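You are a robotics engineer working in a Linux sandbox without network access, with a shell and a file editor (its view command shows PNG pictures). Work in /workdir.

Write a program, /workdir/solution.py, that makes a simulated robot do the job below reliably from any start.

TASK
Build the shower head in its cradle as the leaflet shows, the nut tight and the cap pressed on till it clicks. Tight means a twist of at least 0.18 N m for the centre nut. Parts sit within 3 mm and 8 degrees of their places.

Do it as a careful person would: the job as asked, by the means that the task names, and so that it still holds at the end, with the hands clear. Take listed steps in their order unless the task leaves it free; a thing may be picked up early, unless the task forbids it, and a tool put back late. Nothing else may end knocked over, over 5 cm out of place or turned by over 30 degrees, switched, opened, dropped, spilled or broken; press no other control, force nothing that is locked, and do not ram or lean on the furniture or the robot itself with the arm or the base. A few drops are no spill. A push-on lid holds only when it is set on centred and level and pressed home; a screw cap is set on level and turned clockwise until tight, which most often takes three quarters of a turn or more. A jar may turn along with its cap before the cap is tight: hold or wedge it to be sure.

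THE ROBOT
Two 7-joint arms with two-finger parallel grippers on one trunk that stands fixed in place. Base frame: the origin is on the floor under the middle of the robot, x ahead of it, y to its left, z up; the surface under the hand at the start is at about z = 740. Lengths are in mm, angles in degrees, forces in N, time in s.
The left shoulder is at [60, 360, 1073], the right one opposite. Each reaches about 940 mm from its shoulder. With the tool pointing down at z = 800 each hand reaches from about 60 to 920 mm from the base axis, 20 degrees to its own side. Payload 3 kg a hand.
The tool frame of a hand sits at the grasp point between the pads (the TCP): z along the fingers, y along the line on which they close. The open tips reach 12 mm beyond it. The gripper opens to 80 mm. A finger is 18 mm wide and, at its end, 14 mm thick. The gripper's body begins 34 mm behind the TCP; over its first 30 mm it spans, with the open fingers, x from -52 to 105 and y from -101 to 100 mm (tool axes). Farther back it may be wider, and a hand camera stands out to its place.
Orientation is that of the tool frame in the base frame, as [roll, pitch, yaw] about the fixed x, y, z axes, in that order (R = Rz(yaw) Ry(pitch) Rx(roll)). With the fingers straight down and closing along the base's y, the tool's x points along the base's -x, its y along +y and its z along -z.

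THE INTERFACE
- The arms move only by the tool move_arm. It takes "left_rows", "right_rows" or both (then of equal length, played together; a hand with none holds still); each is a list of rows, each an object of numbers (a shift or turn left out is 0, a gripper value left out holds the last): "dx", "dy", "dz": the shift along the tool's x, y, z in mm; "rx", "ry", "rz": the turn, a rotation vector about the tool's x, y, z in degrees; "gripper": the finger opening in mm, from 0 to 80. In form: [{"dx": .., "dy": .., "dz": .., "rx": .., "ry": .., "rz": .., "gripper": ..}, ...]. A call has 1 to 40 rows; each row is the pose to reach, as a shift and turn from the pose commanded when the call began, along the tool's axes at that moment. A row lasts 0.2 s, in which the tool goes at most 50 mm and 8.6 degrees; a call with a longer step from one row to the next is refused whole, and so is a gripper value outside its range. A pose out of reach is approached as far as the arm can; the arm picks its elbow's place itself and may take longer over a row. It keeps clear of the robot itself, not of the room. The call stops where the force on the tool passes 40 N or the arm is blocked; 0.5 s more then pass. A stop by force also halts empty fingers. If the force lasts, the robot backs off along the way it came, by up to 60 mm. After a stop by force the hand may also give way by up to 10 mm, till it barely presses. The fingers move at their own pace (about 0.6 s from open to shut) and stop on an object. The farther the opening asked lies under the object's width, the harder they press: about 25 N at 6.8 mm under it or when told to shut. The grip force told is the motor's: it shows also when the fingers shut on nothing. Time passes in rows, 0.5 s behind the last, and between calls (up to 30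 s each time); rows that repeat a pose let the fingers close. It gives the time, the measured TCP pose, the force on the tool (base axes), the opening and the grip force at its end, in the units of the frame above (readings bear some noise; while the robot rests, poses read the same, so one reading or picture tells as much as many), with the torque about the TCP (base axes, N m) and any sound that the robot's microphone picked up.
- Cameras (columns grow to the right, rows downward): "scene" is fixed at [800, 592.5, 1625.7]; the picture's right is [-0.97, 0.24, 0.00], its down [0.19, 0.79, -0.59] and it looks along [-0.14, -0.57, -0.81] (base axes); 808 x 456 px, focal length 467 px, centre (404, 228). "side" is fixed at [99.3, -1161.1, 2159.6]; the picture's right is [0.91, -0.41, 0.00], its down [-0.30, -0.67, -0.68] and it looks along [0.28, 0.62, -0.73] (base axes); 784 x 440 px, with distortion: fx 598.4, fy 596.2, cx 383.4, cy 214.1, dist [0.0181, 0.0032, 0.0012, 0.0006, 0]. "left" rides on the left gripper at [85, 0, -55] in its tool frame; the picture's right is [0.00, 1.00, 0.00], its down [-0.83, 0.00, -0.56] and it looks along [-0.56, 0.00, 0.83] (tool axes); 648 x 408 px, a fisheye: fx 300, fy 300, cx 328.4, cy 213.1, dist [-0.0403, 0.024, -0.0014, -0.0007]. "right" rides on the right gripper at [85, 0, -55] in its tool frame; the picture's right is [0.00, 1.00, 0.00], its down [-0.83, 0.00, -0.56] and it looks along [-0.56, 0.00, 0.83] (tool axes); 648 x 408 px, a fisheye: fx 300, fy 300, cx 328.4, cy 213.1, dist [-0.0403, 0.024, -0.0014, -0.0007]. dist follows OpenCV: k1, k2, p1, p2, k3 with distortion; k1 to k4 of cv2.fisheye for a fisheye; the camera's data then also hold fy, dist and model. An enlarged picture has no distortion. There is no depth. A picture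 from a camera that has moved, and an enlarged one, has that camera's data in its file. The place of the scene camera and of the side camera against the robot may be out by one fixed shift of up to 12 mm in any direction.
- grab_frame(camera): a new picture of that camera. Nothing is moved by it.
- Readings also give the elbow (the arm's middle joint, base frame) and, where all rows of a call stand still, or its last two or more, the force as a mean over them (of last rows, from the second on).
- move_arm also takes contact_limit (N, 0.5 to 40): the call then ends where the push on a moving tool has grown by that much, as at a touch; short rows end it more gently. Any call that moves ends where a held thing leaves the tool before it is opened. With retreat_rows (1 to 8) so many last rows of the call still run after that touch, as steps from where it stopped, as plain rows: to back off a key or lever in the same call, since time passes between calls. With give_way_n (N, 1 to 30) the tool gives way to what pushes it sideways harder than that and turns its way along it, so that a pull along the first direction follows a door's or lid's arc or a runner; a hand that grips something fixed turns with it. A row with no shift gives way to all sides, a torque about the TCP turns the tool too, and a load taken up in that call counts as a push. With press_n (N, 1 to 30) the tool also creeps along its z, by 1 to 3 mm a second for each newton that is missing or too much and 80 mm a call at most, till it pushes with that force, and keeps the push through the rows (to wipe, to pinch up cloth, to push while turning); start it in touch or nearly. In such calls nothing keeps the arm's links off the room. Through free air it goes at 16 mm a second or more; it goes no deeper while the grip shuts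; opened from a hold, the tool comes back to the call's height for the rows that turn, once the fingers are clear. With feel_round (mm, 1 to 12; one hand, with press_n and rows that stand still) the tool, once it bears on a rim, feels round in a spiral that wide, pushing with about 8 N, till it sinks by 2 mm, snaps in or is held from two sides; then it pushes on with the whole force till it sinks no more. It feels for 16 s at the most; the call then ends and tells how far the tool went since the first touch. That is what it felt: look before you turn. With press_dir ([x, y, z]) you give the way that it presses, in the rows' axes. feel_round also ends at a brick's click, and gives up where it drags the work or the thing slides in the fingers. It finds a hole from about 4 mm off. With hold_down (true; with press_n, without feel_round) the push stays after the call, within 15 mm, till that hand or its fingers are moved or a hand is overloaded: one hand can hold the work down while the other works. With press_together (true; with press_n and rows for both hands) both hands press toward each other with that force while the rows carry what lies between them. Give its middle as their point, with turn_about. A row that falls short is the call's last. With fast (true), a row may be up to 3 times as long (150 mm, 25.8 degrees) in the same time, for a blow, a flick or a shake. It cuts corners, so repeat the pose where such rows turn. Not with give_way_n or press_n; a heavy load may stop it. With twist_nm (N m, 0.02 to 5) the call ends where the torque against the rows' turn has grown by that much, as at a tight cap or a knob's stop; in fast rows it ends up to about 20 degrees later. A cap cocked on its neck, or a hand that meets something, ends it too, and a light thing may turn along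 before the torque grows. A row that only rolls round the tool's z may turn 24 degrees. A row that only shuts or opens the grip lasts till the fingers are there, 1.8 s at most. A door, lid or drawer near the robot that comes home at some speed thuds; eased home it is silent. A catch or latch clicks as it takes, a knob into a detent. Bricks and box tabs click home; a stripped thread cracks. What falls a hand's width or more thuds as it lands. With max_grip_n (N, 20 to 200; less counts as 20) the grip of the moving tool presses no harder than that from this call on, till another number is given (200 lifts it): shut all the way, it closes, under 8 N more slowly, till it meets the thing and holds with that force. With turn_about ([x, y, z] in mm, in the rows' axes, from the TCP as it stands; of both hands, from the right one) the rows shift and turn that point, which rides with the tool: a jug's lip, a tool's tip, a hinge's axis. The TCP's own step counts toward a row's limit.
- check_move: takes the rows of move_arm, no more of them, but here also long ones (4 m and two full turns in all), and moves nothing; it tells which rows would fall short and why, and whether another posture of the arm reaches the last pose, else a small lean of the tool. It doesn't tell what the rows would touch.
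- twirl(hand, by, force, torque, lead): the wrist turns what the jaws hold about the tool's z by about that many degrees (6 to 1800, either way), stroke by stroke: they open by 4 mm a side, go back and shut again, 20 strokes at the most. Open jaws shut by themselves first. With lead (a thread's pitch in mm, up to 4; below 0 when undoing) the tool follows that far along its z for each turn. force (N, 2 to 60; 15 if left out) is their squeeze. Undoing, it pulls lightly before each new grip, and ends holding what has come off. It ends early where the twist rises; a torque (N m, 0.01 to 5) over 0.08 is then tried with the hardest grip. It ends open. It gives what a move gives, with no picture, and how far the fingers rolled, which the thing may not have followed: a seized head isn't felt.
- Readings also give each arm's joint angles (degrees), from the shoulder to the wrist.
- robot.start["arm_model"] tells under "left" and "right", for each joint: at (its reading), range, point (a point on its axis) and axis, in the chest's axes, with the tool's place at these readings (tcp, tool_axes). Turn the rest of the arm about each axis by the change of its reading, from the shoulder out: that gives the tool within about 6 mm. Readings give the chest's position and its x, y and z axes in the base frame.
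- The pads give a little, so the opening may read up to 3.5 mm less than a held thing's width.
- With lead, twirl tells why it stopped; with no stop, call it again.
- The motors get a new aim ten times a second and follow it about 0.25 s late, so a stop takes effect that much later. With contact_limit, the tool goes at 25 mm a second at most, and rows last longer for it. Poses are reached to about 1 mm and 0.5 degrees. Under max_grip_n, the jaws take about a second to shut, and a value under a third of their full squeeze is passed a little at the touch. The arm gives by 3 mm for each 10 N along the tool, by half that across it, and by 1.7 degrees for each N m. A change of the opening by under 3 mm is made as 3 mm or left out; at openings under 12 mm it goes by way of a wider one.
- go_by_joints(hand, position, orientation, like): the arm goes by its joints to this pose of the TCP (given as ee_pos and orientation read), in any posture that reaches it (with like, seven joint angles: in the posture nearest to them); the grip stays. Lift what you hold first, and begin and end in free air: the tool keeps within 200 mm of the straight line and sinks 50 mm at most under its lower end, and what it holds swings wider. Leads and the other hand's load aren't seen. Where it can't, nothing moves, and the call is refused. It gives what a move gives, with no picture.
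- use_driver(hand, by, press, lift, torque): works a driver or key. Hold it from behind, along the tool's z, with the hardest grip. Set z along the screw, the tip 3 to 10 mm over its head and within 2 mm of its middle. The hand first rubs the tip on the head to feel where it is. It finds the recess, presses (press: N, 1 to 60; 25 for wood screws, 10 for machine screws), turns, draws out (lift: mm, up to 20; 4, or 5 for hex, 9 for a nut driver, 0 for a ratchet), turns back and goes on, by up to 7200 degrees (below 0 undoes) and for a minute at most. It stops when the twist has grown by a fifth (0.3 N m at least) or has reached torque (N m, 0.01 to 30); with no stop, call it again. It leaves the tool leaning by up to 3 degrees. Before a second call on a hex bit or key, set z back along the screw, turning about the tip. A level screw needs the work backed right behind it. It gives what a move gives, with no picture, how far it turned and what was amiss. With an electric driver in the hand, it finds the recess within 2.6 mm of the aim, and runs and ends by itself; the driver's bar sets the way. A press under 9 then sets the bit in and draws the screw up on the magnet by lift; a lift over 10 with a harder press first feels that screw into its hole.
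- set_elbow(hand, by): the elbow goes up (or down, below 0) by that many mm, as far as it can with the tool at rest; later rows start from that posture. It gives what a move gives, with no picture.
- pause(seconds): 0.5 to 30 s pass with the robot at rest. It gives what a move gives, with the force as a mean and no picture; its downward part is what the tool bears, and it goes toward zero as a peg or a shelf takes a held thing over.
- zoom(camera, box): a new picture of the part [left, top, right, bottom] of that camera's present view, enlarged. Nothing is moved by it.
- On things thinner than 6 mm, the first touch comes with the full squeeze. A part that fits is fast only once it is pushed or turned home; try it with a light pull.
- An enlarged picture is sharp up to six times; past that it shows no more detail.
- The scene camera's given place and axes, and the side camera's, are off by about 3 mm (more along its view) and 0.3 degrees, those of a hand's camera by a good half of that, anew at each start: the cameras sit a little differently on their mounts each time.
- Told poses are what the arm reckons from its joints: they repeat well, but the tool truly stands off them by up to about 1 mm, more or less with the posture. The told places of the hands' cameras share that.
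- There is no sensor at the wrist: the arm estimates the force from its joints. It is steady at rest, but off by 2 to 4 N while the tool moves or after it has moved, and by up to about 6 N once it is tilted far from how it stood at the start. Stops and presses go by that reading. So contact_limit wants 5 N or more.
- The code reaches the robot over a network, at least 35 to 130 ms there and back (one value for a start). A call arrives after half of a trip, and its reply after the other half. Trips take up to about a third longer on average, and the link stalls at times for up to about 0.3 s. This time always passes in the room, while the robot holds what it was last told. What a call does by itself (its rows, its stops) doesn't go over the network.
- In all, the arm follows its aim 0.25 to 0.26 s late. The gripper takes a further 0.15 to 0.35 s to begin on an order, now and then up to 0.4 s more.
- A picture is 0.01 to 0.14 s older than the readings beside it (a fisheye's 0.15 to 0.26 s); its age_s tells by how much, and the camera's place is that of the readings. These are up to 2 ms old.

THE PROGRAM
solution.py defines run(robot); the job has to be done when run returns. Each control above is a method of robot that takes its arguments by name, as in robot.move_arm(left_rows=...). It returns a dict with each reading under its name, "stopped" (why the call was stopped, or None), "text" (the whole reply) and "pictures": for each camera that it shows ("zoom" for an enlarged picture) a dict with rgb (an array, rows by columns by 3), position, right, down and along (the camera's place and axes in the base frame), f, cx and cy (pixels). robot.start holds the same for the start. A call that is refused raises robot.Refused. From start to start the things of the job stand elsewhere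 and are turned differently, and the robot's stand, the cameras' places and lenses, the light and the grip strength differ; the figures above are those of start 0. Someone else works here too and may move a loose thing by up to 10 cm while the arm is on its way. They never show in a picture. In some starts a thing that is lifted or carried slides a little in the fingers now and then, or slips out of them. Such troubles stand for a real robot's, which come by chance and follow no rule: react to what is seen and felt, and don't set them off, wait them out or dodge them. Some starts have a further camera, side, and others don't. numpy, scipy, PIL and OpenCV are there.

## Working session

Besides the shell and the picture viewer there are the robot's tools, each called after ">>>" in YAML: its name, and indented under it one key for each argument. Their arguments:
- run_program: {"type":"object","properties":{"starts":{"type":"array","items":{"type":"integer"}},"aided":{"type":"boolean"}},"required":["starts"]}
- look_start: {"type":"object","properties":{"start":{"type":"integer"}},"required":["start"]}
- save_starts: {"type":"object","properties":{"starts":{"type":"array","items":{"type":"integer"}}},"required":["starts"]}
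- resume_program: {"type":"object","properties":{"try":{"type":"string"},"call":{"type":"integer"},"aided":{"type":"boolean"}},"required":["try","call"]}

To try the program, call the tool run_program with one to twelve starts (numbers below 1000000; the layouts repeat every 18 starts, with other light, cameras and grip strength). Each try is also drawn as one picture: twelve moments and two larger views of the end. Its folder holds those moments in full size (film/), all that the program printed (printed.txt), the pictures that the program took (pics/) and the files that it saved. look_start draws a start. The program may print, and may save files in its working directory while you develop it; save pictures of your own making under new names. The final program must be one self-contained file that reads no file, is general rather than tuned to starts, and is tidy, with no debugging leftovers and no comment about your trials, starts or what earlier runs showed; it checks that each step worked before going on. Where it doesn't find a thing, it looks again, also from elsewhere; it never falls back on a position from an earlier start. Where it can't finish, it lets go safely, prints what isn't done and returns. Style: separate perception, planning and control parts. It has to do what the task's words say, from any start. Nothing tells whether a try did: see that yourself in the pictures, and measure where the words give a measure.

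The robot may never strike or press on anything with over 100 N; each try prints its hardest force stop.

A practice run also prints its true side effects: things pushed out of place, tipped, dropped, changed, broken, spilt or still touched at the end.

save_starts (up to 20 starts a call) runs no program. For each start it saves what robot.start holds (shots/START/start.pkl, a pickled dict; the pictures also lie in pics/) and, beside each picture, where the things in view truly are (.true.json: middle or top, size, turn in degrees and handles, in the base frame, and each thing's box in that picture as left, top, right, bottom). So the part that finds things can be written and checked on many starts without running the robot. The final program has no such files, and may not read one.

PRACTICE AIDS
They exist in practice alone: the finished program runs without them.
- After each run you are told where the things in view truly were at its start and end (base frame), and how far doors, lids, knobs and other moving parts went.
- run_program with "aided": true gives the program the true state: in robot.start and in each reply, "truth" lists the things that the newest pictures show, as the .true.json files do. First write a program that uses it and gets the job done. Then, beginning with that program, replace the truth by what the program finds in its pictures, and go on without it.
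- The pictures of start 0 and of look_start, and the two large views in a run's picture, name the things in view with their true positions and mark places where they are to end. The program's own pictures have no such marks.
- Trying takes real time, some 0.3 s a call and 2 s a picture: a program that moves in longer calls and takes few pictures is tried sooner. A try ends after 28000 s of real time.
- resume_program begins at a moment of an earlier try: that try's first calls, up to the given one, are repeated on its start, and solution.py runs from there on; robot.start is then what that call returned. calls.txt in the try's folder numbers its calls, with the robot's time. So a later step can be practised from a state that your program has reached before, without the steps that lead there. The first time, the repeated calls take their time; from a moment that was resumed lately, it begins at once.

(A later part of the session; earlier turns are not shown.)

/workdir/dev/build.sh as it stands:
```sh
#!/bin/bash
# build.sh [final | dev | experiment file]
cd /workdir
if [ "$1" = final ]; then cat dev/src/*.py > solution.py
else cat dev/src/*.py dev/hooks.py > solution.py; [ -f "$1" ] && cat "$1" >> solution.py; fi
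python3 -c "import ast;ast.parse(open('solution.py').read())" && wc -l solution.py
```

```bash
cd /workdir; cat dev/src/70_job.py
```

```text
# ------------------------------------------------------------------- the job

class Lookout:
    """Takes the pictures from which the world is known."""
    VIEWPOINTS = [(520, 420, -18), (690, 420, -18), (780, 400, 0),      # x, y to the hand's side, lean
                  (780, 130, 0), (690, 130, -18), (520, 130, -18)]
    SHIFTS = [(0, 0), (-45, 70), (-10, -70)]

    def __init__(self, hands):
        self.hands, self.rounds = hands, 0

    def _top_view(self, table, viewpoints):
        """Each round looks from somewhat elsewhere."""
        ahead, aside = self.SHIFTS[self.rounds % len(self.SHIFTS)]
        self.rounds += 1
        views = []
        for hand in self.hands:
            hand.park(table)
        for hand in self.hands:
            for x, y, lean in viewpoints:
                hand.move(pose([x + ahead, hand.arm.side * y + aside, table + 300], pointing(0, lean)), opening=80)
                views.append(hand.look())
            hand.park(table)
        return TopView(views, table)

    def find_world(self):
        """Finds the housing and calibrates both cameras on it."""
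        for viewpoints in (self.VIEWPOINTS[4:5], self.VIEWPOINTS, self.VIEWPOINTS):
            housing = self._top_view(TABLE_GUESS, viewpoints).find_housing()
            if housing:
                break
        else:
            raise Trouble("the housing is nowhere to be seen")
        places = [self._calibrate(hand, housing)[:3, 3] for hand in self.hands]
        for hand, place in zip(self.hands, places):
            hand.offset = np.mean(places, axis=0) - place
        self.rounds = 0
        return World(Thing(HOUSING, pose(np.mean(places, axis=0))))

    @staticmethod
    def _calibrate(hand, housing):
        centre = apply(housing.pose, RIM * UP)
        sightings = []
        for roll, lean, distance in ((80, 0, 260), (100, 0, 190), (0, 0, 190),
                                     (-45, 20, 205), (-45, -22, 175), (-100, 0, 190)):
            tool = hand.viewpoint(centre, hand.arm.neutral_yaw(centre) + hand.arm.side * roll, lean, distance)
            if hand.arm.reaches(tool):
                hand.move(tool, rest=2)
                fit = hand.locate(housing, [(5, 5, 5, 0.3, 0.3, 0), (9, 9, 9, 0.3, 0.3, 0)])
                if fit.support > 0.6:
                    sightings.append((hand.pose, inverse(hand.pose @ hand.mount) @ fit.pose))
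        hand.park(housing.pose[2, 3])
        if len(sightings) < 3:
            raise Trouble(f"the {hand.name} camera doesn't show the housing clearly")
        hand.mount, place = calibrate(hand.mount, sightings)
        return place

    def survey(self, world):
        world.update(self._top_view(world.table, self.VIEWPOINTS))


class Fitter:
    """Builds the shower head step by step."""
    ATTEMPTS = 6
    HOVER, HOVER_LARGE = 60, 95
    HOLDING_FORCE = 18
    NUDGES = [(0, 0), (0.7, 0), (-0.8, 0), (0, 0.8), (0, -0.8), (1.5, 0), (-1.5, 0)]

    def __init__(self, robot):
        self.hands = [Hand(robot, name) for name in ("left", "right")]
        self.arms = [hand.arm for hand in self.hands]
        self.hand = self.hands[0]
        self.lookout = Lookout(self.hands)
        self.world = None
        self.source = None      # where the held part was taken from
        self.steps_done = 0

    def build(self):
        self.world = self.persist(self.lookout.find_world)
        self.survey()
        for step in STEPS:
            self.bring_in(step)
            if step.model is NUT:
                for action in (self.run_nut_down, self.tighten_nut, self.turn_back):
                    self.persist(action)
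            elif step.model is CAP:
                self.persist(self.press_cap)
            self.steps_done += 1

    def persist(self, action, *arguments):
        """Does an action, with a fresh start after a trouble."""
        for _ in range(2):
            try:
                return action(*arguments)
            except Trouble as trouble:
                self.recover(trouble)
        return action(*arguments)

    def recover(self, trouble):
        if isinstance(trouble, DeadEnd):
            raise trouble
        print(f"Trying again: {trouble}.")
        self.clear_hands()

    def survey(self):
        self.persist(self.lookout.survey, self.world)

    def use(self, arm):
        """Makes this arm's hand the working one and gets the other out of its way."""
        if self.hand.arm is not arm:
            self.hand.park(self.world.table)
            self.hand = self.other_hand
        return self.hand

    @property
    def other_hand(self):
        return next(hand for hand in self.hands if hand is not self.hand)

    # getting a part into its place

    def bring_in(self, step):
        world = self.world
        for _ in range(self.ATTEMPTS):
            try:
                self.gather()
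                self.take(self.choose(step), fitting(step, world))
                self.insert(step)
            except Trouble as trouble:
                self.recover(trouble)
            part = self.persist(self.inspect, step)
            if part and self.is_seated(part, step):
                world.add_fitted(part, step)
                return
            self.survey()
            if part:
                print(f"Trying again: the {step.model.name} lies in the housing, but not in its place.")
                world.loose.append(part)
        raise DeadEnd(f"the {step.model.name} could not be put in")

    def gather(self):
        """As long as the seal is loose, it draws out the parts that lie where the fingers hardly get at them."""
        world = self.world
        for _ in range(5):
            grasp, raking = plan_gathering(self.arms, world)
            if grasp is None:
                return
            grasp = self.take(grasp, raking)
            if raking:
                hand, ring = self.hand, grasp.plan.tool @ inverse(grasp.local)
                hand.travel(raised(grasp.plan.tool, POST_TOP), world.terrain())
                self.check_load()
                self.sweep(grasp.plan.part, ring @ inverse(hand.load.pose), grasp.plan.way)
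            self.put_aside()
            self.survey()

    def sweep(self, part, start, way):
        """From above its start, the hand goes down behind a part and takes it along the table."""
        hand = self.hand
        blockers = self.world.things() + ([hand.held] if hand.load else [])
        fit = hand.locate(part, [(2, 2, 0.7, 0.2, 0.2, 0)], blockers)
        if fit.support > 0.55:
            start = shifted(start, (fit.pose - part.pose)[:3, 3] * [1, 1, 0])
        hand.move(raised(start, 90), rest=2)
        if hand.feel(start, step=5) and hand.pose[2, 3] > start[2, 3] + 4:
            raise Trouble(f"the way down behind the {part.model.name} is blocked")
        hand.feel(shifted(start, way), step=4)
        part.pose = shifted(part.pose, way - Sweeper.IDLE * unit(way))
        above = raised(shifted(hand.pose, -5 * unit(way)), 25)
        hand.move(raised(above, -24), above, step=5, rest=0)

    def choose(self, step):
        """A grasp for the step's part; first it is got free, and what hides it is put aside."""
        world, moved, looks = self.world, [], 0
        while looks < 4 and len(moved) < 6:
            parts = [thing for thing in world.loose if thing.model is step.model]
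            parts = list(filter(world.is_in_housing, parts)) or parts
            purpose = fitting(step, world)
            grasp = cheapest(plan_grasp(self.arms, part, world, purpose) for part in parts if not world.covering(part))
            if grasp:
                return grasp
            if push := plan_push(self.arms, parts, world):
                moved.append(step.model)
                self.use(push.arm).travel(raised(push.tool, POST_TOP), world.terrain(), 80)
                self.sweep(push.part, push.tool, push.way)
            elif (parts or looks) and (grasp := plan_clearing(self.arms, parts, world, moved)):
                moved.append(grasp.part.model)
                self.take(grasp)
                self.put_aside()
            else:
                looks += 1
            self.survey()
        raise DeadEnd(f"the {step.model.name} is nowhere to be {'reached' if parts else 'seen'}")

    def take(self, grasp, purpose=None):
        """Picks a part up, after a close look from above; gives the grasp that was used."""
        world, part, model = self.world, grasp.part, grasp.part.model
        spreads = ([(3, 3, 3, 2, 2, 3), (7, 7, 5, 4, 4, 5)] if model.large else
                   [(2, 2, 0.7, 0.2, 0.2, 0), (6, 6, 0.7, 0.2, 0.2, 0)])
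        for _ in range(3):
            hand = self.use(grasp.arm)
            hand.travel(raised(grasp.tool, self.HOVER_LARGE if model.large else self.HOVER),
                        world.terrain(), grasp.opening)
            fit = hand.locate(part, spreads, world.things())
            if fit.support < 0.55:
                world.missed.append(part)
                raise Trouble(f"the {model.name} isn't where it was seen")
            part.pose = fit.pose
            if world.terrain(without=[part]).clearance(apply(grasp.tool, hand_points(model.width, grasp.opening))):
                break
            grasp = plan_grasp(self.arms, part, world, purpose)
            if grasp is None:
                raise Trouble(f"the fingers have no room round the {model.name}")
        else:
            raise Trouble(f"there is no clear way to the {model.name}")
        hand.move(raised(grasp.tool, 28), step=20)
        if hand.feel(raised(grasp.tool, 25), grasp.tool, step=4) and hand.pose[2, 3] > grasp.tool[2, 3] + 2:
            raise Trouble(f"the fingers met something over the {model.name}")
        load = Thing(model, inverse(hand.pose) @ part.pose)
        hand.shut()
        if not -3.6 < hand.opening - model.width < 1.5:
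            raise Trouble(f"the fingers didn't close on the {model.name}")
        hand.load, self.source = load, part.pose
        world.loose.remove(part)
        hand.move(raised(hand.pose, 15), step=5, rest=0)
        return grasp

    def check_load(self):
        if not self.measure_load():
            raise Trouble(f"the {self.hand.load.model.name} sits askew in the fingers")

    def measure_load(self):
        """Looks how the part sits in the fingers; tells whether it was found there."""
        hand, model = self.hand, self.hand.load.model
        across, axis = hand.pose[:3, 1], hand.held.pose[:3, 2]
        ahead = np.cross(across, axis) / np.linalg.norm(np.cross(across, axis))
        axes = np.column_stack([ahead, np.cross(axis, ahead), axis])
        spin = bool(model.sixfold)
        spreads = ([(3, 1, 2.5, 2, 1.5, 0), (8, 2, 8, 6, 5, 0)] if model.by_wall else
                   [(1.2, 1, 0.7, 0.5, 1, 2 * spin), (3, 1, 3, 1.5, 8, 5 * spin)])
        fit = hand.locate(hand.held, spreads, self.world.things(), axes)
        if fit.support > 0.55:
            hand.load.pose = inverse(hand.pose) @ fit.pose
        return fit.support > 0.55

    def sighted_seat(self, step):
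        """The seat as this hand sees it now, by the part of the assembly that shows it best."""
        world, hand = self.world, self.hand
        base = world.part(NUT) or world.part(FACE) or world.part(CARRIER) or world.housing
        seat = world.seat(step)
        if step.model.sixfold:      # the held disc hides the rest
            return seat
        fit = hand.locate(base, [(1, 1, 0.6, 0.1, 0.1, 1.5 * bool(base.model.sixfold))], [*world.things(), hand.held])
        if fit.support < 0.6 or fit.count < 50:
            return seat
        return upright(fit.pose[:3, 3], yaw_of(fit.pose)) @ inverse(base.pose) @ seat

    def insert(self, step):
        """Lowers the held part into its place, trying a little to each side where it catches."""
        world, hand = self.world, self.hand
        terrain = world.terrain()
        release = plan_release(hand.arm, hand.load, world.seat(step), terrain, step.drop + 2)
        if release is None:
            raise Trouble(f"there is no room for the fingers to put the {step.model.name} in")
        poise = raised(turned(world.seat(step), release.yaw), step.poise - step.seat)
        hand.travel(poise @ inverse(hand.load.pose), terrain)
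        for nudge in self.NUDGES:
            self.check_load()
            yaws = [release.yaw] if step.model.sixfold else release.yaw + np.array([0, -2, 2, -4, 4])
            release = plan_release(hand.arm, hand.load, world.seat(step), terrain, step.drop + 2, yaws=yaws)
            if release is None:
                raise Trouble(f"the {step.model.name} has slid too far in the fingers")
            facing = upright((0, 0, 0), hand.arm.yaw(hand.pose))
            seat = shifted(turned(self.sighted_seat(step), release.yaw), apply(facing, (*nudge, 0)))
            if self.lower_onto(seat, step, max(release.drop + 0.3, step.proud)):
                break
            hand.move(raised(hand.pose, step.poise + world.table - hand.held.pose[2, 3]), step=8, rest=2)
        else:
            raise Trouble(f"the {step.model.name} catches on its way in")
        if step.model is NUT:
            hand.screw(hand.held.middle, hand.arm.roll(hand.pose) + Arm.STROKE, THREAD_PITCH)
        hand.open(step.model.width + SLACK)
        hand.move(raised(hand.pose, 25), step=8, rest=0)

    def lower_onto(self, seat, step, height):
        """Centres the held part just over its guide and lowers it; tells whether it got down to the height."""
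        hand = self.hand
        over_guide = raised(seat, step.guide + 1.8 - step.seat)
        hand.move(raised(seat, step.poise - 1 - step.seat) @ inverse(hand.load.pose), rest=0)
        touched = hand.lower(raised(over_guide, 4), 0.6, step=5)
        for _ in range(4):
            touched = touched or hand.lower(over_guide, 0.6)
            if touched or apart(hand.held.pose, seat) < 0.35:
                break
        if not touched:
            hand.lower(raised(seat, height - 2 * bool(step.proud)), 0.3, step=3)
        return hand.held.pose[2, 3] < seat[2, 3] + height + 1.6

    def put_aside(self):
        world, hand = self.world, self.hand
        spot = plan_parking(hand.arm, hand.load, hand.pose[:3, 3], world)
        if spot is None:
            spot = self.source
        hand.travel(raised(spot, 30) @ inverse(hand.load.pose), world.terrain())
        self.measure_load()
        hand.move(raised(spot, 20) @ inverse(hand.load.pose))
        hand.feel(raised(spot, 0.3) @ inverse(hand.load.pose))
        world.loose.append(hand.held)
        hand.open(hand.load.model.width + SLACK)
        hand.move(raised(hand.pose, 30), step=10, rest=0)

    def let_go(self):
        """Sets down what is held and lifts the hand clear."""
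        hand = self.hand
        with contextlib.suppress(Trouble):
            if hand.load:
                self.put_aside()
        with contextlib.suppress(Trouble):
            if hand.load or hand.opening > 3 and hand.squeeze > 8:
                hand.open(min(hand.opening + 8, 80))
        with contextlib.suppress(Trouble):
            hand.move(raised(hand.pose, max(0, self.world.table + 160 - hand.pose[2, 3])), step=15, rest=0)

    def look_down(self):
        """A close picture of the whole housing."""
        hand, centre = self.hand, apply(self.world.housing.pose, RIM * UP)
        yaw = hand.arm.neutral_yaw(centre) + np.clip(hand.arm.roll(hand.pose), -110, 110)
        hand.travel(hand.viewpoint(centre, yaw, 0, 190), self.world.terrain(), 80)
        return hand.zoom(centre, 92)

    def inspect(self, step):
        """Looks into the housing; gives the step's part if it is there."""
        world, hand = self.world, self.hand
        part = Thing(step.model, raised(world.seat(step), step.proud))
        view = self.look_down()
        for base in (world.housing, world.part(FACE) or world.part(CARRIER)):
            if base:
                spreads = [(1, 1, 0.5, 0.1, 0.1, 1.5 * bool(base.model.sixfold))]
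                fit = hand.locate(base, spreads, [*world.things(), part], view=view)
                if fit.support > 0.6 and fit.count > 50:
                    if base is world.housing:
                        world.move_housing(fit.pose[:3, 3])
                    else:
                        base.pose = upright([*fit.pose[:2, 3], base.pose[2, 3]], yaw_of(fit.pose))
        part.pose = raised(world.seat(step), step.proud)
        spin = bool(step.model.sixfold)
        fit = hand.locate(part, [(0.7, 0.7, 1.5, 1, 1, 2 * spin), (3, 3, 6, 6, 6, 6 * spin)], world.things(),
                          view=view if step.model.large else None)
        return Thing(step.model, fit.pose) if fit.support > 0.6 else None

    def is_seated(self, part, step):
        seat, model = self.world.seat(step), step.model
        rise = part.pose[2, 3] - seat[2, 3]
        return (apart(part.pose, seat) < 2.2 and -2.5 < rise < step.proud + (2 if model.large else 2.9)
                and tilt_of(part.pose) < (1.5 if model.large else 5)
                and (not model.sixfold or abs(wrap(yaw_of(part.pose) - yaw_of(seat), 60)) < 5))

    # the nut and the cap

    def nut_gap(self):
        """Looks how far the nut still is from its seat."""
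        nut = self.world.part(NUT)
        fit = self.hand.locate(nut, [(0.6, 0.6, 1.2, 0.3, 0.3, 0), (1, 1, 3, 0.3, 0.3, 0)], self.world.things())
        if fit.support < 0.6:
            raise Trouble("the nut doesn't show on its thread")
        nut.pose = pose(fit.pose[:3, 3])
        return nut.pose[2, 3] - self.world.table - SHOULDER

    def surround(self, part, yaw):
        """Brings the open fingers round a part of the assembly."""
        hand, opening = self.hand, part.model.width + SLACK
        grip = pose(part.pose[:3, 3]) @ grip_pose(part.model, yaw, 0)
        if apart(hand.pose, grip) < 5 and abs(hand.pose[2, 3] - grip[2, 3]) < 5:
            hand.move(grip, rest=2)
            return
        hand.travel(raised(grip, 25), self.world.terrain(), opening)
        if hand.feel(grip, step=4) and hand.pose[2, 3] > grip[2, 3] + 2:
            raise Trouble(f"the fingers met something over the {part.model.name}")

    def run_nut_down(self):
        """Long strokes while the nut runs freely."""
        hand, nut = self.hand, self.world.part(NUT)
        for _ in range(12):
            self.surround(nut, hand.arm.neutral_yaw(nut.middle) + Arm.STROKE)
            angle = min(2 * Arm.STROKE, (self.nut_gap() - 1.4) * 360 / THREAD_PITCH)
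            if angle < 60:
                return
            hand.shut()
            hand.screw(nut.middle, angle, THREAD_PITCH)
            hand.open(NUT.width + SLACK)
            nut.pose = raised(nut.pose, -angle * THREAD_PITCH / 360)
        raise Trouble("the nut doesn't run down its thread")

    def tighten_nut(self):
        """Short strokes, with the other hand holding the work, until the fingers slip over the nut's corners."""
        world, hand, holder = self.world, self.hand, self.other_hand
        nut, holding = world.part(NUT), plan_holding(holder.arm, world)
        if holding is None:
            raise Trouble("the housing can't be held against the nut")
        start = holding.yaw + 180 * holder.arm.side + 24
        self.surround(nut, start)
        gap = self.nut_gap()
        holder.move(*holding.approach, opening=0)
        holder.move(holding.tool, step=10, rest=2)
        if not holder.bear_down(self.HOLDING_FORCE):
            raise Trouble("the other hand doesn't hold the housing")
        slips = 0
        for stroke in range(1, 25):
            slips = slips + 1 if self.short_stroke(nut) else 0
            if slips == 3:
                break
            nut.pose[2, 3] = world.table + SHOULDER + max(gap - stroke * 48 * THREAD_PITCH / 360, 0)
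            self.surround(nut, start)
        holder.move(raised(holder.pose, 12), step=6, rest=0)
        holder.move(*holding.approach[::-1])
        holder.park(world.table)
        hand.move(raised(hand.pose, 25), step=8, rest=2)
        if slips < 3 or self.nut_gap() > 1.5:
            raise Trouble("the nut doesn't come tight")

    def short_stroke(self, nut):
        """Turns the nut by 48 degrees; tells whether its corners pushed the fingers apart instead."""
        hand, openings = self.hand, []
        hand.shut()
        for _ in range(6):
            hand.screw(nut.middle, 8)
            openings.append(hand.opening)
        hand.open(NUT.width + SLACK)
        return np.ptp(openings) > 0.35

    def turn_back(self):
        """Turns the head back in its cradle, by the face's hub, where it has turned along with the nut."""
        world, hand = self.world, self.hand
        face = world.part(FACE)
        for _ in range(4):
            view = self.look_down()
            fits = [hand.locate(Thing(FACE, turned(face.pose, angle)), [(1, 1, 0.5, 0.1, 0.1, 5)],
                                [world.part(NUT)], view=view) for angle in (0, -15, -30, -45)]
            angle = wrap(yaw_of(face.pose) - yaw_of(max(fits, key=lambda fit: fit.support).pose) - 20, 60) + 20
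            if abs(angle) < 2.5:
                return
            between_pods = yaw_of(face.pose) - angle
            neutral = hand.arm.neutral_yaw(face.middle)
            self.surround(face, neutral + wrap(between_pods - neutral, 60))
            hand.shut()
            hand.screw(face.middle, -angle)
            hand.open(FACE.width + SLACK)
            hand.move(raised(hand.pose, 25), step=8, rest=0)
        print("The head stays turned in its cradle.")

    def press_cap(self):
        world, hand = self.world, self.hand
        cap = world.part(CAP)
        rotation = pointing(hand.arm.neutral_yaw(cap.middle) + np.clip(hand.arm.roll(hand.pose), -110, 110))
        for force in (32, 38):
            top = pose(apply(cap.pose, (CAP.height + 12) * UP), rotation)
            hand.travel(raised(top, 12), world.terrain(), 0)
            hand.feel(raised(top, -18), step=2, force=force)
            hand.move(raised(top, 25), step=10, rest=0)
            if hand.clicked:
                return
        raise Trouble("the cap didn't click")

    def clear_hands(self):
        if self.world:
            self.let_go()
        for hand in (self.hand, self.other_hand):
            with contextlib.suppress(Trouble):
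                hand.park(self.world.table if self.world else TABLE_GUESS)


def run(robot):
    fitter = Fitter(robot)
    try:
        fitter.build()
        print("The shower head is built.")
    except Trouble as trouble:
        undone = ", ".join(step.model.name for step in STEPS[fitter.steps_done:])
        print(f"Stopped: {trouble}. Not done: {undone}.")
    fitter.clear_hands()
```

```bash
cd /workdir; dev/build.sh dev; cat dev/lg.sh; ls runs | tail -5
```

```text
2030 solution.py
#!/bin/bash
# lg.sh run from to : compact log lines by line number
sed -n "$2,$3p" runs/$1/log.txt | sed -E 's/; the commanded pose now.*//; s/the force on the tool changed by as much as was asked/TOUCH/; s/ \((left|right) hand\)//; s/ T\[[^]]*\]//; s/contact_limit/cl/; s/\[ +/[/g; s/  +/ /g' | cut -c1-${4:-190}
023_start13
023_start15
023_start7
025_start7
026_start13
```

>>> run_program:
  starts: [108,109,110,111,112,113,114,115,116]
  aided: true

```text
start 108: the program ran to its end; ended at 870 s after 506 calls; force stops 0; side effects: none; picture: runs/027_start108/film.png
truly, at the start (base frame, mm): white strainer middle [442.0, -160.0, 744.0], turned -35.0 degrees; flow limiter middle [535.0, -279.0, 744.0], turned 124.0 degrees; rubber seal middle [585.0, 195.0, 753.0], turned -90.0 degrees; pod carrier middle [769.0, 183.0, 757.0], turned 177.0 degrees; rain pod middle [633.0, -140.0, 750.0], turned -41.0 degrees; mist pod middle [695.0, -151.0, 750.0], turned 25.0 degrees; rain pod middle [529.0, -50.0, 750.0], turned -95.0 degrees; mist pod middle [799.0, -55.0, 750.0], turned -168.0 degrees; rain pod middle [534.0, -179.0, 750.0], turned -86.0 degrees; mist pod middle [855.0, -237.0, 750.0], turned -92.0 degrees; pulse turbine middle [500.0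, -365.0, 745.0], turned -149.0 degrees; spray face middle [710.0, -368.0, 750.0], turned 166.0 degrees; centre nut middle [481.0, 70.0, 746.0], turned -39.0 degrees; trim cap middle [734.0, 359.0, 748.0], turned -24.0 degrees; shower housing middle [650.0, 0.0, 796.0], turned -90.0 degrees
truly, at the end (base frame, mm): white strainer middle [649.0, 1.0, 793.0], turned -32.0 degrees; flow limiter middle [649.0, 1.0, 802.0], turned 146.0 degrees; rubber seal middle [649.0, 2.0, 804.0], turned -73.0 degrees; pod carrier middle [650.0, 1.0, 814.0], turned 150.0 degrees; rain pod middle [603.0, 1.0, 821.0], turned -38.0 degrees; mist pod middle [695.0, 1.0, 821.0], turned 29.0 degrees; rain pod middle [672.0, -38.0, 821.0], turned 170.0 degrees; mist pod middle [626.0, -38.0, 821.0], turned 119.0 degrees; rain pod middle [672.0, 41.0, 821.0], turned -74.0 degrees; mist pod middle [626.0, 41.0, 821.0], turned -51.0 degrees; pulse turbine middle [649.0, 2.0, 816.0], turned -132.0 degrees; spray face middle [650.0, 2.0, 825.0], turned -150.0 degrees; centre nut middle [650.0, 1.0, 841.0], turned 83.0 degrees; trim cap middle [650.0, 1.0, 843.0], turned -51.0 degrees
The shower head is built.

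start 109: the program ran to its end; ended at 1328 s after 728 calls; force stops 0; side effects: none; picture: runs/027_start109/film.png
truly, at the start (base frame, mm): white strainer middle [513.0, 79.0, 744.0], turned -133.0 degrees; flow limiter middle [862.0, 55.0, 744.0], turned 107.0 degrees; rubber seal middle [585.0, 195.0, 753.0], turned -90.0 degrees; pod carrier middle [749.0, 291.0, 759.0], turned -90.0 degrees; rain pod middle [631.0, -188.0, 750.0], turned 95.0 degrees; mist pod middle [557.0, -328.0, 750.0], turned -21.0 degrees; rain pod middle [558.0, -446.0, 750.0], turned -66.0 degrees; mist pod middle [484.0, -216.0, 750.0], turned -108.0 degrees; rain pod middle [784.0, 8.0, 750.0], turned -40.0 degrees; mist pod middle [521.0, -97.0, 750.0], turned -112.0 degrees; pulse turbine middle [889.0, -362.0, 745.0], turned -94.0 degrees; spray face middle [761.0, -263.0, 758.0], turned 97.0 degrees; trim cap middle [573.0, 379.0, 748.0], turned -136.0 degrees; shower housing middle [650.0, 0.0, 796.0], turned -90.0 degrees
truly, at the end (base frame, mm): white strainer middle [649.0, -1.0, 793.0], turned -140.0 degrees; flow limiter middle [649.0, -1.0, 802.0], turned 173.0 degrees; rubber seal middle [650.0, -1.0, 804.0], turned 17.0 degrees; pod carrier middle [649.0, -1.0, 814.0], turned -92.0 degrees; rain pod middle [603.0, 0.0, 821.0], turned 119.0 degrees; mist pod middle [694.0, -3.0, 821.0], turned -5.0 degrees; rain pod middle [673.0, 38.0, 821.0], turned -26.0 degrees; mist pod middle [627.0, 39.0, 821.0], turned -95.0 degrees; rain pod middle [670.0, -41.0, 821.0], turned -32.0 degrees; mist pod middle [625.0, -40.0, 821.0], turned -102.0 degrees; pulse turbine middle [649.0, -1.0, 816.0], turned -36.0 degrees; spray face middle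 [649.0, -1.0, 825.0], turned 88.0 degrees; centre nut middle [649.0, -1.0, 841.0], turned -30.0 degrees; trim cap middle [649.0, -1.0, 843.0], turned -171.0 degrees
Trying again: the fingers met something over the seal.
Trying again: the fingers didn't close on the seal.
Trying again: the fingers didn't close on the seal.
The shower head is built.

start 110: the program ran to its end; ended at 990 s after 542 calls; force stops 0; side effects: none; picture: runs/027_start110/film.png
truly, at the start (base frame, mm): white strainer middle [446.0, 105.0, 744.0], turned -146.0 degrees; flow limiter middle [474.0, -266.0, 744.0], turned 49.0 degrees; rubber seal middle [585.0, 245.0, 753.0], turned -90.0 degrees; pod carrier middle [629.0, 434.0, 747.0], turned -12.0 degrees; rain pod middle [623.0, -63.0, 750.0], turned 2.0 degrees; mist pod middle [380.0, -64.0, 750.0], turned -56.0 degrees; rain pod middle [517.0, -16.0, 750.0], turned -180.0 degrees; mist pod middle [799.0, 35.0, 750.0], turned 22.0 degrees; rain pod middle [536.0, -92.0, 750.0], turned 87.0 degrees; mist pod middle [732.0, -62.0, 750.0], turned -167.0 degrees; pulse turbine middle [802.0, -60.0, 745.0], turned 177.0 degrees; spray face middle [677.0, -332.0, 750.0], turned 154.0 degrees; centre nut middle [532.0, 30.0, 746.0], turned 10.0 degrees; trim cap middle [760.0, 339.0, 748.0], turned 2.0 degrees; shower housing middle [650.0, 50.0, 796.0], turned -90.0 degrees
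truly, at the end (base frame, mm): white strainer middle [650.0, 50.0, 793.0], turned -144.0 degrees; flow limiter middle [650.0, 50.0, 802.0], turned 66.0 degrees; rubber seal middle [650.0, 49.0, 804.0], turned -71.0 degrees; pod carrier middle [650.0, 50.0, 814.0], turned -33.0 degrees; rain pod middle [670.0, 9.0, 821.0], turned 52.0 degrees; mist pod middle [695.0, 48.0, 821.0], turned -63.0 degrees; rain pod middle [603.0, 52.0, 821.0], turned -167.0 degrees; mist pod middle [625.0, 11.0, 821.0], turned 84.0 degrees; rain pod middle [674.0, 88.0, 821.0], turned 95.0 degrees; mist pod middle [629.0, 91.0, 821.0], turned -174.0 degrees; pulse turbine middle [649.0, 50.0, 816.0], turned -149.0 degrees; spray face middle [650.0, 51.0, 825.0], turned 147.0 degrees; centre nut middle [650.0, 50.0, 841.0], turned 173.0 degrees; trim cap middle [650.0, 50.0, 843.0], turned -22.0 degrees
The shower head is built.

start 111: the program ran to its end; ended at 1000 s after 566 calls; force stops 0; side effects: none; picture: runs/027_start111/film.png
truly, at the start (base frame, mm): white strainer middle [819.0, -40.0, 744.0], turned -58.0 degrees; flow limiter middle [615.0, -166.0, 744.0], turned 70.0 degrees; rubber seal middle [585.0, 195.0, 753.0], turned -90.0 degrees; pod carrier middle [765.0, 195.0, 757.0], turned -90.0 degrees; rain pod middle [462.0, -309.0, 750.0], turned 161.0 degrees; mist pod middle [517.0, -429.0, 750.0], turned 17.0 degrees; rain pod middle [538.0, -127.0, 750.0], turned -49.0 degrees; mist pod middle [595.0, -408.0, 750.0], turned 124.0 degrees; rain pod middle [459.0, -190.0, 750.0], turned -110.0 degrees; mist pod middle [833.0, -386.0, 750.0], turned -84.0 degrees; pulse turbine middle [601.0, -255.0, 745.0], turned -149.0 degrees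; spray face middle [676.0, -229.0, 760.0], turned -109.0 degrees; centre nut middle [760.0, 334.0, 746.0], turned -166.0 degrees; trim cap middle [689.0, 332.0, 748.0], turned 27.0 degrees; shower housing middle [650.0, 0.0, 796.0], turned -90.0 degrees
truly, at the end (base frame, mm): white strainer middle [650.0, -1.0, 793.0], turned -20.0 degrees; flow limiter middle [649.0, -1.0, 802.0], turned 79.0 degrees; rubber seal middle [649.0, 0.0, 804.0], turned -74.0 degrees; pod carrier middle [650.0, -1.0, 814.0], turned -91.0 degrees; rain pod middle [674.0, 38.0, 821.0], turned -177.0 degrees; mist pod middle [695.0, -2.0, 821.0], turned 47.0 degrees; rain pod middle [671.0, -41.0, 821.0], turned -60.0 degrees; mist pod middle [628.0, 40.0, 821.0], turned 144.0 degrees; rain pod middle [604.0, 1.0, 821.0], turned -90.0 degrees; mist pod middle [625.0, -40.0, 821.0], turned -61.0 degrees; pulse turbine middle [649.0, -1.0, 816.0], turned -145.0 degrees; spray face middle [650.0, 0.0, 825.0], turned -151.0 degrees; centre nut middle [650.0, 0.0, 841.0], turned -74.0 degrees; trim cap middle [650.0, 0.0, 843.0], turned -1.0 degrees
The shower head is built.

start 112: the program ran to its end; ended at 924 s after 523 calls; force stops 0; side effects: none; picture: runs/027_start112/film.png
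truly, at the start (base frame, mm): white strainer middle [482.0, -38.0, 744.0], turned 130.0 degrees; flow limiter middle [490.0, -136.0, 744.0], turned 71.0 degrees; rubber seal middle [585.0, 95.0, 753.0], turned -90.0 degrees; pod carrier middle [765.0, 95.0, 757.0], turned -90.0 degrees; rain pod middle [812.0, -67.0, 750.0], turned -172.0 degrees; mist pod middle [409.0, -145.0, 750.0], turned 60.0 degrees; rain pod middle [543.0, -335.0, 750.0], turned -9.0 degrees; mist pod middle [669.0, -344.0, 750.0], turned 104.0 degrees; rain pod middle [596.0, -295.0, 750.0], turned -92.0 degrees; mist pod middle [569.0, -474.0, 750.0], turned -162.0 degrees; pulse turbine middle [742.0, -482.0, 745.0], turned -177.0 degrees; spray face middle [820.0, -436.0, 755.0], turned -154.0 degrees; centre nut middle [628.0, 327.0, 746.0], turned 142.0 degrees; trim cap middle [760.0, -13.0, 748.0], turned -2.0 degrees; shower housing middle [650.0, -100.0, 796.0], turned -90.0 degrees; leaflet middle [998.0, -46.0, 873.0], turned -89.0 degrees
truly, at the end (base frame, mm): white strainer middle [650.0, -99.0, 793.0], turned 90.0 degrees; flow limiter middle [650.0, -99.0, 802.0], turned 81.0 degrees; rubber seal middle [650.0, -99.0, 804.0], turned -77.0 degrees; pod carrier middle [650.0, -100.0, 814.0], turned -89.0 degrees; rain pod middle [673.0, -139.0, 821.0], turned 97.0 degrees; mist pod middle [627.0, -140.0, 821.0], turned 49.0 degrees; rain pod middle [671.0, -60.0, 821.0], turned 16.0 degrees; mist pod middle [626.0, -60.0, 821.0], turned 124.0 degrees; rain pod middle [603.0, -100.0, 821.0], turned -75.0 degrees; mist pod middle [695.0, -99.0, 821.0], turned -123.0 degrees; pulse turbine middle [649.0, -99.0, 816.0], turned -153.0 degrees; spray face middle [650.0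, -99.0, 825.0], turned -89.0 degrees; centre nut middle [650.0, -99.0, 841.0], turned -136.0 degrees; trim cap middle [650.0, -99.0, 844.0], turned -121.0 degrees
Trying again: the fingers didn't close on the spray face.
The shower head is built.

start 113: the program ran to its end; ended at 890 s after 496 calls; force stops 0; side effects: none; picture: runs/027_start113/film.png
truly, at the start (base frame, mm): white strainer middle [619.0, -380.0, 744.0], turned 51.0 degrees; flow limiter middle [502.0, -338.0, 744.0], turned -59.0 degrees; rubber seal middle [585.0, 195.0, 753.0], turned -90.0 degrees; pod carrier middle [781.0, 185.0, 757.0], turned -70.0 degrees; rain pod middle [580.0, -313.0, 750.0], turned 44.0 degrees; mist pod middle [572.0, -111.0, 750.0], turned -14.0 degrees; rain pod middle [452.0, -139.0, 750.0], turned -26.0 degrees; mist pod middle [428.0, -1.0, 750.0], turned 149.0 degrees; rain pod middle [687.0, -477.0, 750.0], turned 74.0 degrees; mist pod middle [852.0, -37.0, 750.0], turned -38.0 degrees; pulse turbine middle [776.0, -87.0, 745.0], turned -20.0 degrees; spray face middle [829.0, -368.0, 750.0], turned -18.0 degrees; centre nut middle [770.0, 346.0, 746.0], turned 137.0 degrees; trim cap middle [677.0, 440.0, 748.0], turned -103.0 degrees; shower housing middle [650.0, 0.0, 796.0], turned -90.0 degrees
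truly, at the end (base frame, mm): white strainer middle [649.0, -1.0, 793.0], turned 85.0 degrees; flow limiter middle [649.0, -1.0, 802.0], turned -32.0 degrees; rubber seal middle [649.0, -1.0, 804.0], turned -75.0 degrees; pod carrier middle [650.0, -1.0, 814.0], turned -92.0 degrees; rain pod middle [603.0, 0.0, 821.0], turned 78.0 degrees; mist pod middle [695.0, -2.0, 821.0], turned -40.0 degrees; rain pod middle [671.0, -42.0, 821.0], turned -28.0 degrees; mist pod middle [628.0, 39.0, 821.0], turned 144.0 degrees; rain pod middle [674.0, 38.0, 821.0], turned 115.0 degrees; mist pod middle [625.0, -40.0, 821.0], turned -12.0 degrees; pulse turbine middle [649.0, -2.0, 816.0], turned -66.0 degrees; spray face middle [650.0, 0.0, 825.0], turned -32.0 degrees; centre nut middle [650.0, -1.0, 841.0], turned -130.0 degrees; trim cap middle [650.0, -1.0, 844.0], turned -144.0 degrees
The shower head is built.

start 114: the program ran to its end; ended at 984 s after 551 calls; force stops 0; side effects: none; picture: runs/027_start114/film.png
truly, at the start (base frame, mm): white strainer middle [819.0, -72.0, 744.0], turned -149.0 degrees; flow limiter middle [774.0, -150.0, 744.0], turned -10.0 degrees; rubber seal middle [585.0, 95.0, 753.0], turned -90.0 degrees; pod carrier middle [765.0, 95.0, 757.0], turned -90.0 degrees; rain pod middle [476.0, -309.0, 750.0], turned 81.0 degrees; mist pod middle [545.0, -401.0, 750.0], turned 159.0 degrees; rain pod middle [636.0, -336.0, 750.0], turned 56.0 degrees; mist pod middle [560.0, -532.0, 750.0], turned -45.0 degrees; rain pod middle [602.0, -253.0, 750.0], turned -75.0 degrees; mist pod middle [552.0, -269.0, 750.0], turned 10.0 degrees; pulse turbine middle [932.0, -351.0, 745.0], turned -95.0 degrees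; spray face middle [749.0, -473.0, 750.0], turned -92.0 degrees; centre nut middle [516.0, 267.0, 746.0], turned 46.0 degrees; trim cap middle [679.0, 249.0, 748.0], turned -114.0 degrees; shower housing middle [650.0, -100.0, 796.0], turned -90.0 degrees
truly, at the end (base frame, mm): white strainer middle [650.0, -102.0, 793.0], turned -51.0 degrees; flow limiter middle [650.0, -101.0, 802.0], turned 81.0 degrees; rubber seal middle [651.0, -102.0, 804.0], turned -144.0 degrees; pod carrier middle [650.0, -102.0, 814.0], turned -92.0 degrees; rain pod middle [674.0, -63.0, 821.0], turned 97.0 degrees; mist pod middle [628.0, -61.0, 821.0], turned -174.0 degrees; rain pod middle [605.0, -100.0, 821.0], turned 74.0 degrees; mist pod middle [696.0, -103.0, 821.0], turned -3.0 degrees; rain pod middle [672.0, -142.0, 821.0], turned -66.0 degrees; mist pod middle [626.0, -141.0, 821.0], turned 20.0 degrees; pulse turbine middle [650.0, -102.0, 816.0], turned -73.0 degrees; spray face middle [650.0, -101.0, 825.0], turned -92.0 degrees; centre nut middle [650.0, -101.0, 841.0], turned 133.0 degrees; trim cap middle [650.0, -101.0, 843.0], turned -141.0 degrees
The shower head is built.

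start 115: the program ran to its end; ended at 906 s after 511 calls; force stops 0; side effects: none; picture: runs/027_start115/film.png
truly, at the start (base frame, mm): white strainer middle [519.0, -63.0, 744.0], turned 106.0 degrees; flow limiter middle [791.0, -48.0, 744.0], turned -75.0 degrees; rubber seal middle [585.0, 195.0, 753.0], turned -90.0 degrees; pod carrier middle [765.0, 195.0, 757.0], turned -90.0 degrees; rain pod middle [597.0, -330.0, 750.0], turned -120.0 degrees; mist pod middle [637.0, -261.0, 750.0], turned -117.0 degrees; rain pod middle [534.0, -210.0, 750.0], turned 138.0 degrees; mist pod middle [518.0, -459.0, 750.0], turned -165.0 degrees; rain pod middle [442.0, -6.0, 750.0], turned 60.0 degrees; mist pod middle [474.0, -334.0, 750.0], turned 177.0 degrees; pulse turbine middle [389.0, -204.0, 745.0], turned 75.0 degrees; spray face middle [756.0, -471.0, 750.0], turned 63.0 degrees; centre nut middle [569.0, 392.0, 746.0], turned 65.0 degrees; trim cap middle [837.0, 405.0, 748.0], turned 64.0 degrees; shower housing middle [650.0, 0.0, 796.0], turned -90.0 degrees
truly, at the end (base frame, mm): white strainer middle [649.0, 0.0, 793.0], turned 123.0 degrees; flow limiter middle [649.0, 0.0, 802.0], turned -130.0 degrees; pod carrier middle [648.0, 0.0, 814.0], turned -88.0 degrees; rain pod middle [670.0, 40.0, 821.0], turned -90.0 degrees; mist pod middle [627.0, -41.0, 821.0], turned -101.0 degrees; rain pod middle [603.0, -2.0, 821.0], turned 161.0 degrees; mist pod middle [694.0, 1.0, 821.0], turned -127.0 degrees; rain pod middle [673.0, -39.0, 821.0], turned 43.0 degrees; mist pod middle [625.0, 39.0, 821.0], turned -143.0 degrees; pulse turbine middle [649.0, 0.0, 816.0], turned 86.0 degrees; spray face middle [650.0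, 0.0, 825.0], turned 92.0 degrees; centre nut middle [649.0, 0.0, 841.0], turned 148.0 degrees; trim cap middle [650.0, 0.0, 844.0], turned 29.0 degrees
Trying again: the pod carrier slipped out of the left hand.
The shower head is built.

start 116: the program ran to its end; ended at 931 s after 538 calls; force stops 0; side effects: none; picture: runs/027_start116/film.png
truly, at the start (base frame, mm): white strainer middle [572.0, -40.0, 744.0], turned -88.0 degrees; flow limiter middle [468.0, -25.0, 744.0], turned -134.0 degrees; rubber seal middle [585.0, 295.0, 753.0], turned -90.0 degrees; pod carrier middle [765.0, 295.0, 757.0], turned -90.0 degrees; rain pod middle [575.0, -184.0, 750.0], turned 117.0 degrees; mist pod middle [473.0, 118.0, 750.0], turned -8.0 degrees; rain pod middle [635.0, -274.0, 750.0], turned -92.0 degrees; mist pod middle [417.0, 83.0, 750.0], turned 50.0 degrees; rain pod middle [630.0, -203.0, 750.0], turned -13.0 degrees; mist pod middle [720.0, -222.0, 750.0], turned 14.0 degrees; pulse turbine middle [839.0, -265.0, 745.0], turned -147.0 degrees; spray face middle [701.0, -79.0, 755.0], turned -90.0 degrees; centre nut middle [621.0, 432.0, 746.0], turned -142.0 degrees; trim cap middle [595.0, 549.0, 748.0], turned -133.0 degrees; shower housing middle [650.0, 100.0, 796.0], turned -90.0 degrees
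truly, at the end (base frame, mm): white strainer middle [649.0, 99.0, 793.0], turned -83.0 degrees; flow limiter middle [649.0, 100.0, 802.0], turned -135.0 degrees; rubber seal middle [649.0, 100.0, 804.0], turned -65.0 degrees; pod carrier middle [649.0, 99.0, 814.0], turned -90.0 degrees; rain pod middle [671.0, 59.0, 821.0], turned 160.0 degrees; mist pod middle [626.0, 140.0, 821.0], turned -14.0 degrees; rain pod middle [672.0, 139.0, 821.0], turned -62.0 degrees; mist pod middle [626.0, 60.0, 821.0], turned 66.0 degrees; rain pod middle [603.0, 100.0, 821.0], turned -2.0 degrees; mist pod middle [695.0, 99.0, 821.0], turned 45.0 degrees; pulse turbine middle [649.0, 100.0, 816.0], turned -141.0 degrees; spray face middle [649.0, 100.0, 825.0], turned -90.0 degrees; centre nut middle [649.0, 100.0, 841.0], turned -60.0 degrees; trim cap middle [649.0, 100.0, 843.0], turned -178.0 degrees
Trying again: the fingers didn't close on the rain pod.
The shower head is built.
```

```bash
cd /workdir; grep -n "TRUE.*seal" runs/027_start115/log.txt | tail; echo; grep -n "TROUBLE" runs/027_start1*/log.txt; 
```

```text
253:   TRUE #132 rubber seal [650.0, 1.0, 820.0] yaw -73.0 tilt 1
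255:   TRUE #133 rubber seal [650.0, -1.0, 819.0] yaw -74.0 tilt 0
257:   TRUE #134 rubber seal [651.0, 0.0, 819.0] yaw -74.0 tilt 0
259:   TRUE #135 rubber seal [651.0, 0.0, 816.0] yaw -74.0 tilt 0
262:   TRUE #136 rubber seal [650.0, 1.0, 804.0] yaw -73.0 tilt 0
728:   TRUE #327 rubber seal [651.0, 1.0, 804.0] yaw -73.0 tilt 0
738:   TRUE #329 rubber seal [649.0, 0.0, 804.0] yaw -74.0 tilt 0
767:   TRUE #339 rubber seal [650.0, 0.0, 804.0] yaw -74.0 tilt 0
782:   TRUE #342 rubber seal [649.0, 1.0, 804.0] yaw -74.0 tilt 0
798:   TRUE #350 rubber seal [649.0, 1.0, 804.0] yaw -73.0 tilt 0

runs/027_start109/log.txt:173:!! TROUBLE in take: the fingers met something over the seal
runs/027_start109/log.txt:174:!! TROUBLE in gather: the fingers met something over the seal
runs/027_start109/log.txt:225:!! TROUBLE in take: the fingers didn't close on the seal
runs/027_start109/log.txt:226:!! TROUBLE in gather: the fingers didn't close on the seal
runs/027_start109/log.txt:279:!! TROUBLE in take: the fingers didn't close on the seal
runs/027_start109/log.txt:280:!! TROUBLE in gather: the fingers didn't close on the seal
runs/027_start112/log.txt:561:!! TROUBLE in take: the fingers didn't close on the spray face
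runs/027_start112/log.txt:562:!! TROUBLE in choose: the fingers didn't close on the spray face
runs/027_start115/log.txt:300:!! TROUBLE in lower_onto: the pod carrier slipped out of the left hand
runs/027_start115/log.txt:301:!! TROUBLE in insert: the pod carrier slipped out of the left hand
runs/027_start116/log.txt:331:!! TROUBLE in take: the fingers didn't close on the rain pod
```

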